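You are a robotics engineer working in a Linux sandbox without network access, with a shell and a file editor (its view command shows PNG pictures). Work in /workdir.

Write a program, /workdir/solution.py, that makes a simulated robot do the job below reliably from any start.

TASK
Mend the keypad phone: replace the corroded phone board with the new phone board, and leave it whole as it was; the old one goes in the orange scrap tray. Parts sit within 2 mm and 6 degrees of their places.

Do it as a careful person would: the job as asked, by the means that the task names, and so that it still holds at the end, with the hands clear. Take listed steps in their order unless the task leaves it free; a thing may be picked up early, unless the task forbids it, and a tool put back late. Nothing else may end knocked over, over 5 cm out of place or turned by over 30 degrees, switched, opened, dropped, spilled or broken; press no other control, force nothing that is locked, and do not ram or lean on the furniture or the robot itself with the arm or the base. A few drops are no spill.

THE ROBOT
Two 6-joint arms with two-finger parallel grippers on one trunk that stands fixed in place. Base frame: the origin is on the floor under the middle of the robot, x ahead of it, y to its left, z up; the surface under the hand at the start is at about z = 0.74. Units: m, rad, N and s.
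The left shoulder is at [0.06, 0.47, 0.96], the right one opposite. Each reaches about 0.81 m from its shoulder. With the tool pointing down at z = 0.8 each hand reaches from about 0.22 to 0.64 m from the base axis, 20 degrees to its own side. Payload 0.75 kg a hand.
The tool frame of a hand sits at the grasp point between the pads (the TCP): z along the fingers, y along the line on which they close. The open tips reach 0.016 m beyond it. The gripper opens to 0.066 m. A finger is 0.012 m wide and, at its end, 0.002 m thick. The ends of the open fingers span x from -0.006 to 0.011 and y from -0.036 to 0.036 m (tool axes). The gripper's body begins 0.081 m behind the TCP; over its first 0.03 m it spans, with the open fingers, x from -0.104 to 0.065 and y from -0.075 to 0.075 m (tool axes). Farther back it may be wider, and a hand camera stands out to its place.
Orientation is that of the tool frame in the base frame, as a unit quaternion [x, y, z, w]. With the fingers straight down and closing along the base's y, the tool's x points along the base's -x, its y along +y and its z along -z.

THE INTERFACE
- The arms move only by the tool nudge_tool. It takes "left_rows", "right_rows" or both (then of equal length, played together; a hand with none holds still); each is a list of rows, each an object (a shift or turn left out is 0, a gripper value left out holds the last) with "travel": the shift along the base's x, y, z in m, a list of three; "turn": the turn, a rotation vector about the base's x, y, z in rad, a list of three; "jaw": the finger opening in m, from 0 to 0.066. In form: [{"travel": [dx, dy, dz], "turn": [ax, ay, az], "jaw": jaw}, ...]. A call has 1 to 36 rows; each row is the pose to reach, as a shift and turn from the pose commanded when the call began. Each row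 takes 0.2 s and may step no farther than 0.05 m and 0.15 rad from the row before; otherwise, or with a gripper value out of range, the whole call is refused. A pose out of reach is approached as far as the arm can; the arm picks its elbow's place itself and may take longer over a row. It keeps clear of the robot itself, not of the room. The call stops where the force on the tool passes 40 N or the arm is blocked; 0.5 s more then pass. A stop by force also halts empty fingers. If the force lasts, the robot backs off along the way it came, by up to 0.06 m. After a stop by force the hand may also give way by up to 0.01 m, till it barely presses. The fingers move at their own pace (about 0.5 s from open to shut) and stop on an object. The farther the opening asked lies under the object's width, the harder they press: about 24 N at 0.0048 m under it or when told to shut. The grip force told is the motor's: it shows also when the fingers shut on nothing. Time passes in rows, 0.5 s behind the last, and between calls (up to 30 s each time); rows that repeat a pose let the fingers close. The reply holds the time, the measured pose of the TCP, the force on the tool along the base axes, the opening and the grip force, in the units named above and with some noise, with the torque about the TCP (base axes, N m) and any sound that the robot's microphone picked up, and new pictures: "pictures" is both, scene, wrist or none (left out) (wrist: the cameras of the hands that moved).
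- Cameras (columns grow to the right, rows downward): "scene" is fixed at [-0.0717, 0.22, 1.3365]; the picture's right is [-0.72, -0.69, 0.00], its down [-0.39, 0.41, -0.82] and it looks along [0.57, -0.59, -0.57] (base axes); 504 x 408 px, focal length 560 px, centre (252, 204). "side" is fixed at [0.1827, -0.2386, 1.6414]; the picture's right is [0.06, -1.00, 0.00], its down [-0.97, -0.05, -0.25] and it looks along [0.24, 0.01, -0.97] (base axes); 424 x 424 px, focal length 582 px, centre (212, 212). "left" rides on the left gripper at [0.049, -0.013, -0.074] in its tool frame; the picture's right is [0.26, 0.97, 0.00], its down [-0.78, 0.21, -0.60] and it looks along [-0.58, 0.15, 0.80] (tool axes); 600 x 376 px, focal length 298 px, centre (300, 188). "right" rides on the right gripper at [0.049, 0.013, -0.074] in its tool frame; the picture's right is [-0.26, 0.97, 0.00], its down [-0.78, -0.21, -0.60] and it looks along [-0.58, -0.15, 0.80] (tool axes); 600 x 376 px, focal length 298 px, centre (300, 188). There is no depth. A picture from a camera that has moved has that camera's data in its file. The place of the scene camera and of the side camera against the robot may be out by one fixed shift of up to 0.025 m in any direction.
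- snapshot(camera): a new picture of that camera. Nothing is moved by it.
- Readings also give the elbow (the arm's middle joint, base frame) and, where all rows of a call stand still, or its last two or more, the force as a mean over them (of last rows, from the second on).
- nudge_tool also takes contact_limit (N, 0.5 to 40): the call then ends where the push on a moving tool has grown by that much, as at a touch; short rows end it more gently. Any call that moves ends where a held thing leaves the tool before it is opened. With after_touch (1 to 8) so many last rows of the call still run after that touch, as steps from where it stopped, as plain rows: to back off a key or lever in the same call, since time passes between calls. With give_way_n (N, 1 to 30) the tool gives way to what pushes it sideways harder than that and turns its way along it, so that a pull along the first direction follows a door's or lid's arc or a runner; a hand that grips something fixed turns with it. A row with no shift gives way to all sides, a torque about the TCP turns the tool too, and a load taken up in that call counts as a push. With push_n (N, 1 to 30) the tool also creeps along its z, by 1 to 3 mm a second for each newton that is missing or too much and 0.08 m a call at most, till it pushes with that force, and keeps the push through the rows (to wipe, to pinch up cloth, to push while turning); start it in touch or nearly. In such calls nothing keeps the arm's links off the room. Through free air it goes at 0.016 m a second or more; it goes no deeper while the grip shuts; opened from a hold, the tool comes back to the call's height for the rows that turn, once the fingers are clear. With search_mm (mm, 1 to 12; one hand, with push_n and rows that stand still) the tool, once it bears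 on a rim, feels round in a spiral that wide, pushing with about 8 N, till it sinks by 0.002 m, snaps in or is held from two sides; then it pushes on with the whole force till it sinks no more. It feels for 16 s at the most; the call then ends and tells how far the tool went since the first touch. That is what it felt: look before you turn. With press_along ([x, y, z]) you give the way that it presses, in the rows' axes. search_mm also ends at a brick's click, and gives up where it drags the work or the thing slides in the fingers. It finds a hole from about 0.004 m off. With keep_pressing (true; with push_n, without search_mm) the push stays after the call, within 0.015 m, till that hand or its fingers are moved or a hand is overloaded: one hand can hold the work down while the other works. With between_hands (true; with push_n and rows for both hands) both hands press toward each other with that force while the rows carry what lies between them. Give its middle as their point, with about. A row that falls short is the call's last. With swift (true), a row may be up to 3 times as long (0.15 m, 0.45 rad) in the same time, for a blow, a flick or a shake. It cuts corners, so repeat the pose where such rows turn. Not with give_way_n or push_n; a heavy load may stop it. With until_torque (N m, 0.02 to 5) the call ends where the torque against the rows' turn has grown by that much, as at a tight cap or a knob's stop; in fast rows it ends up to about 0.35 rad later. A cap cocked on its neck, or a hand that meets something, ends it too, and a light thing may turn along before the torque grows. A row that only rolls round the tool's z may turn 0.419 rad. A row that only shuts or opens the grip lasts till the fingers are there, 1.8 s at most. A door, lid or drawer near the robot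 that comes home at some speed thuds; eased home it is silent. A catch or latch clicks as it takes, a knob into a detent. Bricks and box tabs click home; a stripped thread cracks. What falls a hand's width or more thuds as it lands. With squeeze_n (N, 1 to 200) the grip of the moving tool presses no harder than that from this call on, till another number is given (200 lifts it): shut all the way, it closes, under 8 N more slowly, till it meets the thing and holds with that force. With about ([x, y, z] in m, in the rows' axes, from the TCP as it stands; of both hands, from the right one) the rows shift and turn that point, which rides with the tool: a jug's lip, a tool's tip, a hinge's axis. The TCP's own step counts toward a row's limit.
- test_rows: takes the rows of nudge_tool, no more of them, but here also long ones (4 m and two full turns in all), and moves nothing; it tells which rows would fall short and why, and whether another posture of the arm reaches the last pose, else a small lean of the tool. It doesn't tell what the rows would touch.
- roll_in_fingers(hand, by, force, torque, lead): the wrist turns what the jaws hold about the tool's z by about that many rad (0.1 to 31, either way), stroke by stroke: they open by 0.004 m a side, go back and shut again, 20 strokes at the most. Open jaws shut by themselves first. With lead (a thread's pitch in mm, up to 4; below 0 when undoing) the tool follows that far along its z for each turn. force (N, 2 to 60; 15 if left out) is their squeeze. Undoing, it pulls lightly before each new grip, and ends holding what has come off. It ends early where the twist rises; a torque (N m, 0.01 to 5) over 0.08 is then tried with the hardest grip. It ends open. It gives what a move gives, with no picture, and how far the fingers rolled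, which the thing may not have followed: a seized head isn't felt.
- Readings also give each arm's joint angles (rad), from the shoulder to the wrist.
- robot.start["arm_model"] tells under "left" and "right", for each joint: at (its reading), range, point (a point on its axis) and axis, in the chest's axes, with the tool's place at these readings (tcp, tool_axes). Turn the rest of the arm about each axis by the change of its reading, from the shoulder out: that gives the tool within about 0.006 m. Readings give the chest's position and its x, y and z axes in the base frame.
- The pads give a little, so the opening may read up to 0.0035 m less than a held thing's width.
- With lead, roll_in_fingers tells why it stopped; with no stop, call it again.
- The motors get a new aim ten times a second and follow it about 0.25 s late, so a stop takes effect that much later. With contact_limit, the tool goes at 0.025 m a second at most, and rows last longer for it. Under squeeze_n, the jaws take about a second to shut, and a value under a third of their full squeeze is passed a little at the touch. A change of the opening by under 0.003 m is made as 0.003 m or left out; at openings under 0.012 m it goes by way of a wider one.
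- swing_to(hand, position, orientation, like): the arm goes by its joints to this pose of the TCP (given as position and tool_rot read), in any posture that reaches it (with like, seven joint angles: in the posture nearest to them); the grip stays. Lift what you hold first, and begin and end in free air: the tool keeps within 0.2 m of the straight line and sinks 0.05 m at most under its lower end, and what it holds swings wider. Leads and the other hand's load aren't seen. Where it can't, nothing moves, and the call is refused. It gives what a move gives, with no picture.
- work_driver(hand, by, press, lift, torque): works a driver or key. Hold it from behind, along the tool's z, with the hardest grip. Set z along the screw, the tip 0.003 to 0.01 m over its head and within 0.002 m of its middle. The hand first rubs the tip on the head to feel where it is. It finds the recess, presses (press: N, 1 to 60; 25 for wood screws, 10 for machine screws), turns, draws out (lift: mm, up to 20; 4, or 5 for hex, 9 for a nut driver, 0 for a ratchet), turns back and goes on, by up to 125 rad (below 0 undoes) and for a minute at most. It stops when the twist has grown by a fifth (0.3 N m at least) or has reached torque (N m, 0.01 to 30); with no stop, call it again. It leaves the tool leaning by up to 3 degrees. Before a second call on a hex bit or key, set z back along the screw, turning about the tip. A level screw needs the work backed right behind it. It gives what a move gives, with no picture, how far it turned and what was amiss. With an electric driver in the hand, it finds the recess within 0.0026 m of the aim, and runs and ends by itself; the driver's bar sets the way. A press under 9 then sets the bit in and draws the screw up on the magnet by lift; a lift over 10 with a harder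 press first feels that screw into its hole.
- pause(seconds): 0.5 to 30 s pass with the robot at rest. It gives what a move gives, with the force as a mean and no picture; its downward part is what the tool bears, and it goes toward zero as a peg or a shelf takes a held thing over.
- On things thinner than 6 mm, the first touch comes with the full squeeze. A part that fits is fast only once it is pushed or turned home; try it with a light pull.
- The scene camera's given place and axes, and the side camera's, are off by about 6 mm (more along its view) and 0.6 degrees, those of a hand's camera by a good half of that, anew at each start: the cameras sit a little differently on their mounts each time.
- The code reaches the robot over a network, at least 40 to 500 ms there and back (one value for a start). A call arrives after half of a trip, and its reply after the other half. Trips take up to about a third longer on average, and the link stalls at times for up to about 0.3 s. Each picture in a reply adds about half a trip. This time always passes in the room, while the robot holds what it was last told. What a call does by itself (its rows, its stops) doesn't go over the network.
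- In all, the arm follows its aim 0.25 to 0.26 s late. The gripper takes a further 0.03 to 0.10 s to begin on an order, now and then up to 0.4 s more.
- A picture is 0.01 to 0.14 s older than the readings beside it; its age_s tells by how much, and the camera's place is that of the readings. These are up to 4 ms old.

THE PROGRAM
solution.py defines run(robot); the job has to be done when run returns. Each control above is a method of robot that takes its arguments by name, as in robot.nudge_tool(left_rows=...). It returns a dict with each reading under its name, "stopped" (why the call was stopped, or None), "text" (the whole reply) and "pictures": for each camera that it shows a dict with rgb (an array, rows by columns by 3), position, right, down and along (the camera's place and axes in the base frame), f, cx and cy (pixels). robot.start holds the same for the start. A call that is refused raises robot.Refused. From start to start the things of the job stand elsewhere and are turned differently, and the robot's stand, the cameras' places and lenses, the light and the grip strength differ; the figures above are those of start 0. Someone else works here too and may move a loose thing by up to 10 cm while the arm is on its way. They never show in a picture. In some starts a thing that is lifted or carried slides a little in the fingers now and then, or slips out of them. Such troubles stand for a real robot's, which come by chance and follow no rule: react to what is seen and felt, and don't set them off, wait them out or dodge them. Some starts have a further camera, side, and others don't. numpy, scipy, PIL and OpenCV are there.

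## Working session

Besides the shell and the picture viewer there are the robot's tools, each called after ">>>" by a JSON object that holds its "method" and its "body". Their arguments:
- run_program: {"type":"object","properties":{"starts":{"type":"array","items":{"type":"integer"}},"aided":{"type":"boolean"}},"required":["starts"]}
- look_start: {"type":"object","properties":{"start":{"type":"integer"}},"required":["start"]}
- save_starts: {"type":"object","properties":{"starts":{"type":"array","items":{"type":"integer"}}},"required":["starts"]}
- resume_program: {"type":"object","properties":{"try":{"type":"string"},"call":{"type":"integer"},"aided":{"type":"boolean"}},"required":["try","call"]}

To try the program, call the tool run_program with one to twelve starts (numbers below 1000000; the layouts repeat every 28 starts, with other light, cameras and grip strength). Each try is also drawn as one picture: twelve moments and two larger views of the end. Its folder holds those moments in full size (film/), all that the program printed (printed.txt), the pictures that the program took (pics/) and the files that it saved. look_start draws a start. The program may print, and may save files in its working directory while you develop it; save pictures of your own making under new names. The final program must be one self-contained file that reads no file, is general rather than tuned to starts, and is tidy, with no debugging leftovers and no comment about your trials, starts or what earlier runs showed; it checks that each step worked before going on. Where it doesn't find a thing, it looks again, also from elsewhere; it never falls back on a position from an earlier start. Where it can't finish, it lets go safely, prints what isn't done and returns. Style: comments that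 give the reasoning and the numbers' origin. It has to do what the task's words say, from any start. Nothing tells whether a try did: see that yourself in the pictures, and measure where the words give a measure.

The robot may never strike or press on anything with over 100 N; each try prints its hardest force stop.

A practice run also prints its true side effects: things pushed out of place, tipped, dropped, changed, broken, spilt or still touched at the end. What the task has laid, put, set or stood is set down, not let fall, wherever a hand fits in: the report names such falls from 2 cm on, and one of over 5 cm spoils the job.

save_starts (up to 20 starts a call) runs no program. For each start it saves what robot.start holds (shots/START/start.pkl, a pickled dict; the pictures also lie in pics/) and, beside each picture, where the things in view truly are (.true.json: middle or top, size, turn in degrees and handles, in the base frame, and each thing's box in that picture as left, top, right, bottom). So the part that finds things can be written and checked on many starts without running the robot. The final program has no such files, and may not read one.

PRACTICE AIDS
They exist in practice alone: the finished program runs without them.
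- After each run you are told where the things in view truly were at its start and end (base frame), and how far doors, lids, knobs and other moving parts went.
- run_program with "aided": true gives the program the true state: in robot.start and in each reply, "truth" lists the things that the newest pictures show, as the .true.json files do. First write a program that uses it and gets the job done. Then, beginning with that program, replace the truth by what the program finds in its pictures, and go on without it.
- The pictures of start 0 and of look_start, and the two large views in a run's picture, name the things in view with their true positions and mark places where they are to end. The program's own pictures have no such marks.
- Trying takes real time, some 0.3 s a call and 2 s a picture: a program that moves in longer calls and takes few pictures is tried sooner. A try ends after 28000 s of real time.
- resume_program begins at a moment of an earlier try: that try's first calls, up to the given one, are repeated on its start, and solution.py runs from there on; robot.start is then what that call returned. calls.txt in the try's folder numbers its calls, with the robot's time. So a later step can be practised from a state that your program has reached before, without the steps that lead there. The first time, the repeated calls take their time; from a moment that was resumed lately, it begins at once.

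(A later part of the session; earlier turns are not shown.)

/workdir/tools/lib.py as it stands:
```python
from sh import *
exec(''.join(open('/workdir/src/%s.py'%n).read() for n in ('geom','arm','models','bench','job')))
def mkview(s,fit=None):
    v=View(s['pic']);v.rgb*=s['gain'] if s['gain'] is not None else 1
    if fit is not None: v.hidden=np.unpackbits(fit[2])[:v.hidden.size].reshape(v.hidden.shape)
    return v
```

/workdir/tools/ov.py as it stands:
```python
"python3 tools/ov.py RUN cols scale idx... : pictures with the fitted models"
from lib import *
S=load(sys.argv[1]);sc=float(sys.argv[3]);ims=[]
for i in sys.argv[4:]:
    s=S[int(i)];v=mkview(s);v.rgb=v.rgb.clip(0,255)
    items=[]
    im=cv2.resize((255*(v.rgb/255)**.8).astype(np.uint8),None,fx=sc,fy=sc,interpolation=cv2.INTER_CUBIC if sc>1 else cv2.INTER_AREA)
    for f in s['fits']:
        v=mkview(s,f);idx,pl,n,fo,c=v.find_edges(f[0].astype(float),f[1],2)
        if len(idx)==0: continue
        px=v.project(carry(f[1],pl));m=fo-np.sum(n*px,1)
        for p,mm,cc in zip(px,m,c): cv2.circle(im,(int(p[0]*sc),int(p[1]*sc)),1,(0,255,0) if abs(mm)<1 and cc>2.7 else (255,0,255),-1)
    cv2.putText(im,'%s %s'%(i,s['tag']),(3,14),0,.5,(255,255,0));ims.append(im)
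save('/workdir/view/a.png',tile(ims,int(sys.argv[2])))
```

View /workdir/view/a.png

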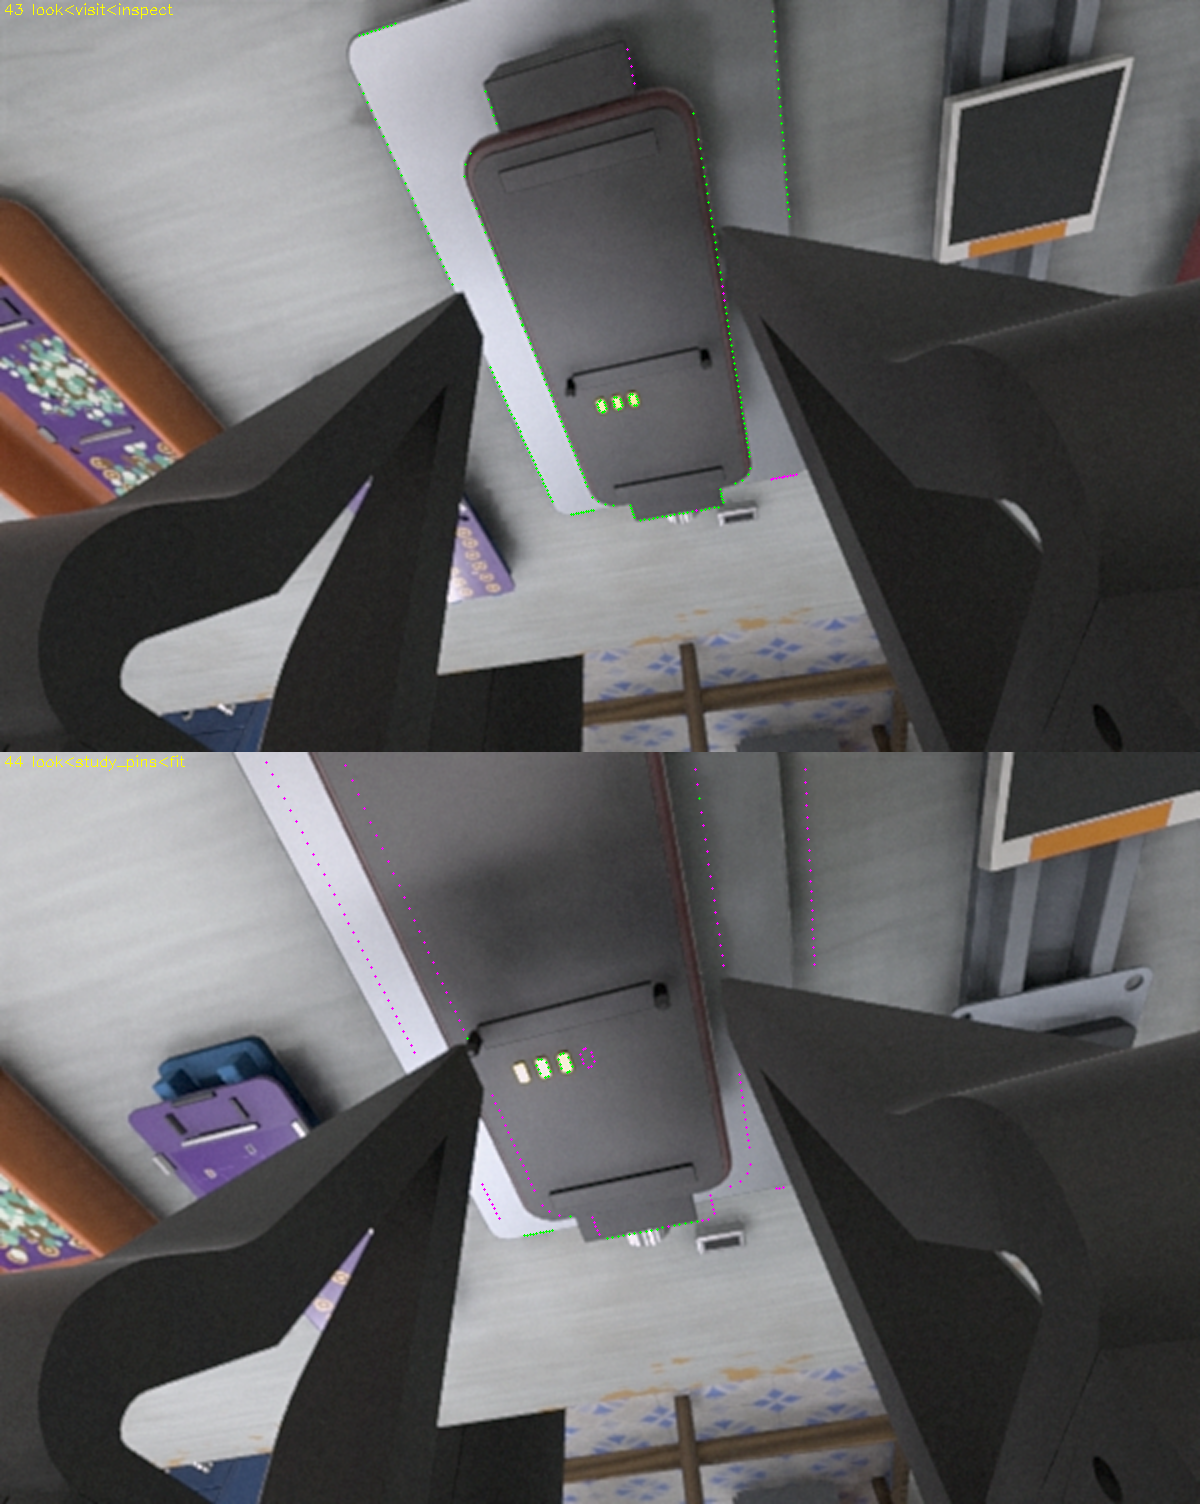

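```bash
cd /workdir; cat src/models.py
```

```text
# ---------------------------------------------------------------- the things
# All measures are in mm and are taken from wrist pictures of each thing from
# several sides. The parts are drawn where they sit in the phone: x from the
# middle of the back shell toward the earpiece, z from the table.

# The wrist camera in the hand frame, from the robot's description. Its true
# place is measured from the fingers' outlines before the job begins.
HAND_CAM = pose((-0.04516, 0.01296, 0.0906), (2.0492, 1.5777, 0.5222))
# The corners of the underside of the gripper's body, from the robot's description.
BODY = np.array([(x, y, 97) for x in (-62, 108) for y in (-75, 75)]) * MM


def finger_edges(opening):
    """The end and the two slanting outlines of each finger, in the hand frame."""
    edges = []
    for side in (1, -1):
        y = side * opening / MM / 2
        far, up_far = np.array([4.75, y, 0]), np.array([3.43, side * 0.91, 10])
        near, up_near = np.array([-5.07, y + side * 2.07, 0]), np.array([-2.1, side * 4.1, 10])
        edges += [slanted((-3.75, y, 0), (3.75, y, 0), (0, -side, -1), DARK, 10),
                  slanted(far + 0.1 * up_far, far + 2 * up_far, (1, 0, -0.3), DARK, 20),
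                  slanted(near + 0.1 * up_near, near + 2 * up_near, (-1, 0, -0.3), DARK, 20)]
    return np.vstack(edges)


def finger_corners(opening, side):
    """Points whose hull covers one finger in the wrist picture."""
    y = opening / MM / 2
    corners = [(-4.75, y, 0), (4.75, y, 0), (-5.07, y + 2.1, 0), (4.75, y + 2.1, 0),
               (-16.6, y + 24.6, 55), (23.6, y + 5, 55), (-16.6, y + 3, 55),
               (23.6, y + 60, 55), (-16.6, y + 60, 62)]
    return np.array(corners) * (MM, side * MM, MM)


def finger_points(opening):
    """Points all around the lowest 36 mm of both fingers, whose backs slope by 0.41."""
    return np.array([(x * (6 + 0.3 * z), side * (opening / MM / 2 + back * (2.1 + 0.41 * z)), z)
                     for z in range(0, 37, 3) for x in (-1, 0, 1) for back in (0, 1) for side in (1, -1)]) * MM


COVER_WINDOWS = [(7.41, 40.7, 16.25), (-51.32, -10.32, 18.43)]  # from x, to x, half width


def cover_edges():
    """The red outline and the two windows."""
    edges = [box(-59.46, 59.46, -25.82, 25.82, 45.75, RED, ONLY_FAR, corner=9)]
    for x0, x1, y in COVER_WINDOWS:
        edges.append(box(x0, x1, -y, y, 46.6, RED, ONLY_FAR, corner=1.5, hole=True))
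    return np.vstack(edges)


def keypad_edges():
    """Call keys, ring key, key block, mat, the twelve keys and the two pin holes."""
    top = 46.6
    edges = [box(4.2, 6.25, 7.85, 13.85, top, GREEN, step=0.8, corner=0.5),
             box(4.2, 6.25, -13.85, -7.85, top, RED, step=0.8, corner=0.5),
             box(3.07, 13.1, -4.68, 4.68, top, LIGHT, corner=2.7, step=1),
             box(-23.1, 15.4, -17.25, 17.25, 46.1, DARK, 5.1, corner=3),
             box(-25.8, 25.8, -21.46, 21.46, 41.0, EITHER, ONLY_FAR, corner=4, step=2.5)]
    for x in -1.37 - 5.72 * np.arange(4):
        for y in (-10.64, 0, 10.64):
            edges.append(box(x - 2.43, x + 2.43, y - 4.71, y + 4.71, top, LIGHT, corner=1.5, step=3))
    edges += [ring(22.5, y, 1.86, 41.0, EITHER) for y in (-18, 18)]
    return moved(np.vstack(edges), at_mm(-27))


def screen_edges():
    """White frame, black glass, and the orange strip that tells which end is which."""
    edges = [box(-21, 21, -19, 19, 44.4, LIGHT, ONLY_FAR, corner=1.5),
             box(-15.8, 19.33, -17.3, 17.3, 44.4, DARK, corner=1),
             box(-20.76, -16.6, -11.85, 11.85, 44.4, ORANGE, step=1, sides="NRL")]
    return moved(np.vstack(edges), at_mm(21.8))


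def earpiece_edges():
    """Only the dark grille counts: the frame mirrors what is around it."""
    return moved(box(-2.26, 2.26, -5.8, 5.8, 44.6, BLACK, corner=0.38, step=0.6), at_mm(49.9))


def board_edges(clean):
    """Outline, pin holes, the guides of the screen and, if clean, the key contacts."""
    top, metal = 39.0, tuple(-c for c in PURPLE)
    outline = box(-54.15, 55.8, -21.5, 21.5, top, PURPLE, 2, corner=5, step=2, sides="NRL")
    edges = [line((55.8, y), (55.8, y + 9), top, PURPLE, 2) for y in (-17, 8)]
    for x in (4.8, 40.2):
        outline = outline[abs(outline[:, 0] / MM - x) > 4.5]
        edges += [line((x - 2.5 * side, 19.45 * side), (x + 2.5 * side, 19.45 * side), top, metal)
                  for side in (1, -1)]
    edges += [box(x, x + 2.2, -10.9, 10.9, 41, metal, 2, sides="NF") for x in (-1.65, 43.35)]
    edges += [ring(-4.5, y, 1.83, top, PURPLE, count=8, hole=True) for y in (-18, 18)]
    if clean:
        contacts = [(-49.05 + 7.65 * k, y) for k in range(4) for y in (-12.4, 0, 12.4)]
        contacts += [(x, y) for x in (-18.75, -12.3) for y in (-14.45, 14.45)] + [(-15.55, 0)]
        edges += [ring(x, y, 3.02, top, GOLD, count=8) for x, y in contacts]
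    return np.vstack([outline, *edges])


def shell_edges():
    """The back shell with its three gold contacts, and the holder's jaws and plate."""
    edges = [box(-59, 59, -25.57, 25.57, 33.04, DARK, ONLY_FAR, corner=10, step=2, sides="RL"),
             box(-69.83, -60, -14.9, 14.9, 31.68, DARK, ONLY_FAR, corner=1, sides="NRL"),
             box(60, 69.83, -14.9, 14.9, 31.68, DARK, ONLY_FAR, corner=1, sides="FRL"),
             box(-83.25, 83.25, -47.29, 47.29, 11.74, EITHER, ONLY_FAR, corner=8, step=2, sides="RL")]
    for y in (-43, 33):
        edges.append(box(-83.25, 83.25, y, y + 10, 11.74, EITHER, ONLY_FAR, 0, 1, sides="NF"))
    for y in (2.96, 7.44, 11.92):
        edges.append(box(-16.03, -11.89, y - 1.05, y + 1.05, 37.38, (0.5, 0.5, 0), 0, 0.5, 1))
    for quadrant in range(4):
        angle = (np.linspace(15, 75, 4) + 90 * quadrant) * DEG
        out = np.c_[np.cos(angle), np.sin(angle)]
        edges.append(edge_rows(np.sign(out) * (51.35, 17.83) + 7.73 * out, out, 32.87, DARK, ONLY_FAR))
    return np.vstack(edges)


def rest_edges(colour, half):
    """A strip of 30 wide with two rails whose tops are lighter than their sides."""
    edges = [box(1.15 - half, half - 1.15, -14.62, 14.62, 6.5, colour, 6.5, corner=4, step=step, sides=sides)
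             for sides, step in (("RL", 5), ("NF", 1))]
    for y in (-11.84, 7.11):
        edges.append(box(3 - half, half - 3, y, y + 4.73, 12, LIGHT, corner=1, step=5, sides="RL"))
    return np.vstack(edges)


def tray_edges():
    """The orange rim."""
    return box(-75, 75, -37.5, 37.5, 21.5, ORANGE, 18.2, corner=9, step=1.5)


def block(x0, x1, y, z0, z1):
    """The corners of a block that reaches from -y to y; mm in, m out."""
    return np.array([(x, side * y, z) for x in (x0, x1) for side in (1, -1) for z in (z0, z1)]) * MM


def outside(corners, points):
    """How far the nearest of some points lies outside a block; below 0 if it is inside."""
    return np.maximum(corners.min(0) - points, points - corners.max(0)).max(-1).min()


def patch(x0, x1, y, z):
    """A grid of points on a level face, for sampling its colour."""
    return np.array([(x, w, z) for x in np.linspace(x0, x1, 20) for w in np.linspace(-y, y, 10)]) * MM


def colourless(rgb):
    """The green and the blue rest have the grey one's shape, but over twice this chroma."""
    return np.median(np.ptp(rgb, axis=1) / rgb.max(1).clip(1)) < 0.25


def orange(rgb):
    """Even with a board in it, over a third of the tray's floor shows."""
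    return np.mean((rgb[:, 2] < 0.6 * rgb[:, 0]) & (rgb[:, 1] > 1.15 * rgb[:, 2])) > 0.25


def corroded(rgb):
    """Corrosion is pale green and brown; a sound board is purple, with more blue than green."""
    return np.mean(rgb[:, 1] > rgb[:, 2] + 3) > 0.15


def framed(rgb):
    """Half of the points lie on the earpiece's frame, which is 2 to 6 times as light as its grille."""
    dark, light = np.percentile(rgb.mean(1), (25, 62))
    return light > 1.75 * dark and colourless(rgb[rgb.mean(1) >= light])


def plain(rgb):
    """The backs of the parts are of one light grey."""
    low, high = np.percentile(rgb.mean(1), (10, 90))
    return colourless(rgb) and low > max(0.65 * high, 60)


class Thing:
    """Something to be seen. Its own frame lies at origin in the frame it is drawn in.

    tint: points and a test of their colours, for things that share their shape.
    """

    def __init__(self, name, edges, extent, origin=(0, 0, 0), tint=None):
        self.name = name
        self.seat = at_mm(*origin)
        self.edges = moved(edges, inv(self.seat))
        self.corners = carry(inv(self.seat), block(*extent))
        self.solids = [self.corners]
        self.bottom, self.top = self.corners[:, 2].min(), self.corners[:, 2].max()
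        self.small = bool(np.ptp(self.corners, axis=0).max() < 20 * MM)
        self.tint = tint and (carry(inv(self.seat), tint[0]), tint[1])
        self.pose = None
        self.least_share = 0.66  # a right fit agrees in 0.8 to 1 of its points, a wrong one in under 0.6
        self.least_hits = 0  # how many points have to agree in a wide search
        self.bloom = 0.001  # see View.fit
        self.load = {}  # the parts that lie on it, lowest first, and where


# The hold of a board by the two bars that guide the screen.
BY_BARS = (26.45, 0, 2.5, 90, 47)


class Part(Thing):
    """A part of the phone. Its own frame lies at grip, where the finger ends take it.

    holds: the usual grip, then others for where a fall has left no room for it. Each is
    a shift along x, y and z (mm), the jaws' turn (degrees) and the width that they meet (mm).
    squeeze: how hard the jaws hold (N).
    guides: how far above its seat the part meets its pins, tabs or rim (mm).
    proud: how high its highest corner may read over its seat (mm). Seated parts
    read up to 1 mm, the cover 1.9; caught on a guide they read 0.6 more at least.
    slack: how much lower the finger ends may reach before they land on something (mm).
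    facing: the hand's turn against the part. With half a turn, the 0.104 m of
    the gripper's body point to the robot, clear of the leaflet behind the work.
    """

    def __init__(self, name, edges, extent, grip, holds, squeeze, guides=0, proud=0, slack=0, facing=0, tint=None):
        super().__init__(name, edges, extent, grip, tint)
        self.guides, self.proud, self.slack = np.array([guides, proud, slack]) * MM
        self.holds, self.squeeze, self.facing = holds, squeeze, facing
        self.least_hits = min(0.45 * len(self.edges), 110)
        self.windows = []
        self.tumbled = []  # the same part as it looks when it lies on another face
        self.forget_holds()

    def use_hold(self, number, facing=None):
        """Grip it by this hold from now on. The spare holds are for tight places, so the jaws open less."""
        self.hold_number, self.chosen_facing = number, facing
        *shift, turn, width = self.holds[number]
        self.hold, self.width = at_mm(*shift, turn * DEG), width * MM
        self.by_bars = self.holds[number] is BY_BARS
        self.opening = self.width + (6 if number else 9) * MM

    def forget_holds(self):
        """The part lies anew, so no hold has failed yet."""
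        self.failed_holds = []
        self.use_hold(0)


def blank(name, length, width, height):
    """A part that lies with a blank face up. Each side of the face gets 20 points, so they count alike."""
    x, y = length / 2 - 0.2, width / 2 - 0.2
    corner = 0.2 * min(x, y)
    edges = [box(-x, x, -y, y, height, EITHER, corner=corner, step=(half - corner) / 10, sides=sides)
             for half, sides in ((y, "NF"), (x, "RL"))]
    holds = [(0, 0, 0, 0, width)] + [(0, side * (width / 2 - 8), 0, 90, length) for side in (0, 1, -1)]
    part = Part(name, np.vstack(edges), (-length / 2, length / 2, width / 2, 0, height), (0, 0, 2.8), holds, 10,
                tint=(patch(-0.7 * x, 0.7 * x, 0.7 * y, height), plain))
    part.least_share = 0.9 if part.small else 0.8
    part.least_hits = 55  # two sides, or 40 points, are found at any corner
    part.bloom = 0.5  # its bevel of 0.4 mm shows as part of the face or not, as the light falls
    return part


def make_parts():
    """The old board, the new board, the screen, the earpiece, the keypad and the cover."""
    boards = [Part(name, board_edges(clean), (-54.3, 55.7, 21.5, 36, 41), grip=(-4.5, 0, 36.5),
                   holds=[(0, 0, 0, 0, 43), BY_BARS, (-38, 0, 0, 0, 43), (48, 0, 0, 0, 43)],
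                   squeeze=24, guides=4.5, proud=1.7, slack=2,
                   facing=math.pi, tint=(patch(6, 38, 14, 39), lambda rgb, clean=clean: corroded(rgb) != clean))
              for name, clean in (("old board", False), ("new board", True))]
    screen = Part("screen", screen_edges(), (0.8, 42.8, 19, 39, 44.4), grip=(21.8, 0, 40.6),
                  holds=[(0, 0, 0, 0, 38)] + [(0, y, 0, 90, 42) for y in (0, 11, -11)],
                  squeeze=15, guides=1.5, proud=1.2, slack=2.1,
                  facing=math.pi, tint=(patch(2, 4.3, 10, 44.4), orange))
    screen.least_share = 0.6  # the lamp's glare on the glass hides up to a quarter of the points
    screen.tumbled = [blank("overturned screen", 42, 38, 5.4)]
    frame = box(46.9, 52.9, -6.6, 6.6, 44.6, LIGHT, corner=0, step=0.19)[:, PLACE]
    earpiece = Part("earpiece", earpiece_edges(), (45.9, 53.9, 8, 39, 44.6), grip=(50.7, 0, 41.8),
                    holds=[(0, 0, 0, 0, 16)] + [(-0.8, y, 0, 90, 8) for y in (0, 6, -6)],
                    squeeze=10, guides=2, proud=1.2, slack=1.6,
                    facing=math.pi, tint=(np.r_[frame, patch(48.5, 51.3, 5, 44.6)], framed))
    earpiece.least_share = 0.88  # many dark stripes have three of the grille's sides, 0.875 of its points
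    earpiece.bloom = 0.5  # its frame shines more or less, and eats into the grille
    earpiece.tumbled = [blank("overturned earpiece", 8, 16, 5.6), blank("tipped earpiece", 5, 16, 8),
                        blank("standing earpiece", 5, 8, 16)]
    keypad = Part("keypad", keypad_edges(), (-52.8, -1.2, 21.5, 39, 46.6), grip=(-29, 0, 42.9),
                  holds=[(0, 0, 0, 0, 34.8)] + [(-1.85, y, 0, 90, 38.5) for y in (0, 9, -9)],
                  squeeze=15, guides=3, proud=1.4, slack=1.6)
    keypad.tumbled = [blank("overturned keypad", 51.6, 43, 7.6)]
    # The cover's second hold is by the bridge between its windows.
    cover = Part("front cover", cover_edges(), (-59.5, 59.5, 25.9, 34.2, 46.6), grip=(0, 0, 39.5),
                 holds=[(0, 0, 0, 0, 51.8), (-1.45, 0, 4, 90, 17.7), (-38, 0, 0, 0, 51.8), (38, 0, 0, 0, 51.8)],
                 squeeze=24, guides=3, proud=2.3, slack=4)
    cover.windows = [carry(inv(cover.seat), block(*window, 44.6, 46.6)) for window in COVER_WINDOWS]
    return *boards, screen, earpiece, keypad, cover
```

```bash
cd /workdir; head -32 runs/070_start184/out.txt | cut -c1-190; cd tools; python3 ov.py 070_start184 2 1 0 1 2 3 4 5
```

```text
    move c2 look_from<calibrate<prepare [3.2 176.2 -89.6|0.5 -0.6 -0.2] err [0.4 -0.3 -2.6|-0.1 0.5 0.0] b -0.7 w 65.9
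  mount 95 [2.3 -0.3 -1.2|0.0 -0.0 0.0]
  #0 c3 measure<scan_for<calibrate phone 290 0.91  d [43.5 -102.5 2.3|-2.2 -2.8 -1.2] hand [-126.0 92.6 195.0|2.1 3.2 1.2] sd [ 0.4s
    move c4 look_from<calibrate<prepare [-0.4 -179.7 2.6|-2.1 -3.2 -0.0] err [-0.4 -0.9 0.3|0.5 -1.0 -0.0] b 0.2 w 65.9
  mount 90 [2.3 -0.4 -1.2|0.0 -0.0 0.0]
  #1 c5 measure<scan_for<calibrate phone 47 0.65 BAD d [48.4 90.1 -2.0|-2.5 -1.0 -8.4] hand [-119.9 -117.8 197.7|3.0 0.1 8.4] sd [ 0.4s
    move c6 look_from<calibrate<prepare [0.4 230.9 -0.3|-0.5 1.0 0.0] err [-0.1 2.5 1.9|-0.8 1.1 0.2] b -0.6 w 65.9
  mount 89 [2.3 -0.3 -1.4|0.0 0.0 -0.0]
  #2 c7 measure<scan_for<calibrate phone 78 0.77  d [32.1 -148.4 -1.3|0.2 -4.7 2.2] hand [-99.6 153.3 209.4|-1.0 5.8 -2.0] sd [ 0.5s
    move c8 look_from<calibrate<prepare [0.1 -322.5 -1.9|1.1 -5.8 -0.2] err [0.9 -2.0 0.1|4.5 -3.1 -0.9] b 0.1 w 65.9
  mount 100 [2.3 -0.4 -1.3|-0.0 -0.0 0.0]
  #3 c9 measure<scan_for<calibrate phone 149 0.32 BAD d [23.9 43.9 12.4|0.8 3.6 -0.9] hand [-124.5 -42.9 188.2|3.7 -6.7 0.1] sd [ 0.5s
    move c10 look_from<calibrate<prepare [39.1 182.0 -0.1|-4.5 3.1 0.9] err [-0.5 1.3 0.1|-2.1 2.2 1.1] b -0.6 w 65.9
  mount 100 [2.2 -0.3 -1.2|0.0 0.0 -0.0]
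  #4 c11 measure<scan_for<calibrate phone 540 0.92  d [21.1 1.0 9.9|2.4 4.3 -1.2] hand [-86.4 5.4 191.7|-4.5 -2.2 2.2] sd [ 0.5s
  YAW 8.00
  #4 c11 measure<scan_for<survey phone 517 0.92  d [35.5 4.9 0.2|0.0 0.2 6.9] hand [-86.9 5.6 191.2|-4.6 -2.4 2.2] sd [ 0.5s
  #4 c11 measure<scan_for<survey new board 166 0.99  d [-46.7 95.3 -1.5|-0.7 -0.6 6.5] hand [-12.7 -96.4 179.6|-3.8 -1.6 2.5] sd [ 0.4s
  #4 c11 measure<scan_for<survey grey rest 201 0.74 BAD d [31.2 -101.3 1.2|-0.0 0.3 6.8] hand [-70.3 110.1 190.2|-4.5 -2.5 2.2] sd [ 0.4s
  #4 c11 measure<scan_for<survey green rest 124 0.46 BAD d [31.5 -101.8 0.2|-0.3 0.2 6.8] hand [-70.0 109.8 191.9|-4.2 -2.3 2.2] sd [ 0.4s
  #4 c11 measure<scan_for<survey scrap tray 110 0.44 BAD d [41.9 -5.9 -0.7|-0.2 0.1 6.8] hand [-91.3 16.2 192.3|-4.3 -2.2 2.2] sd [ 0.2s
    move c12 look_from<survey<prepare [-39.5 138.7 -0.1|4.4 2.4 -9.0] err [-1.8 1.0 -0.3|-1.3 1.0 -0.2] b -0.6 w 65.9
  #5 c13 measure<scan_for<survey grey rest 93 0.34 BAD d [45.0 18.2 -0.1|-0.2 1.5 6.4] hand [-142.8 -3.1 187.8|-1.0 -0.4 -6.6] sd [ 0.3s
  #5 c13 measure<scan_for<survey green rest 42 0.28 BAD d [-120.0 -49.1 -1.3|-0.5 -0.2 2.1] hand [30.7 46.4 192.8|-0.8 1.2 -2.3] sd [ 0.3s
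  #5 c13 measure<scan_for<survey scrap tray 174 1.00  d [29.4 63.1 -2.9|-0.6 0.9 6.3] hand [-130.7 -51.3 191.5|-0.6 0.1 -6.6] sd [ 0.2s
    move c14 look_from<survey<prepare [1.8 -321.0 0.3|1.3 -1.0 0.2] err [3.4 -0.6 0.2|1.9 -0.7 -0.4] b 0.3 w 65.9
  #6 c15 measure<scan_for<survey grey rest 190 0.97  d [7.2 81.3 0.4|-0.3 1.0 6.9] hand [-106.3 -70.2 189.3|2.1 -1.8 -7.2] sd [ 0.2s
  #6 c15 measure<scan_for<survey green rest 261 0.97  d [17.6 7.1 -3.0|-0.1 0.2 6.9] hand [-105.1 5.0 194.3|1.9 -1.0 -7.3] sd [ 0.3s
CHECKPOINT 0 call 16
STEP 0 front cover
    move c17 travel<visit<locate [121.9 186.7 -101.7|-1.9 0.7 7.3] err [0.2 -0.1 1.2|-0.4 -0.1 0.4] b -0.8 w 65.9
    move c18 travel<visit<locate [-0.2 0.1 -21.2|0.4 0.1 -0.4] err [-2.2 -1.1 -2.2|-0.4 0.6 0.1] b 0.7 w 65.9
```

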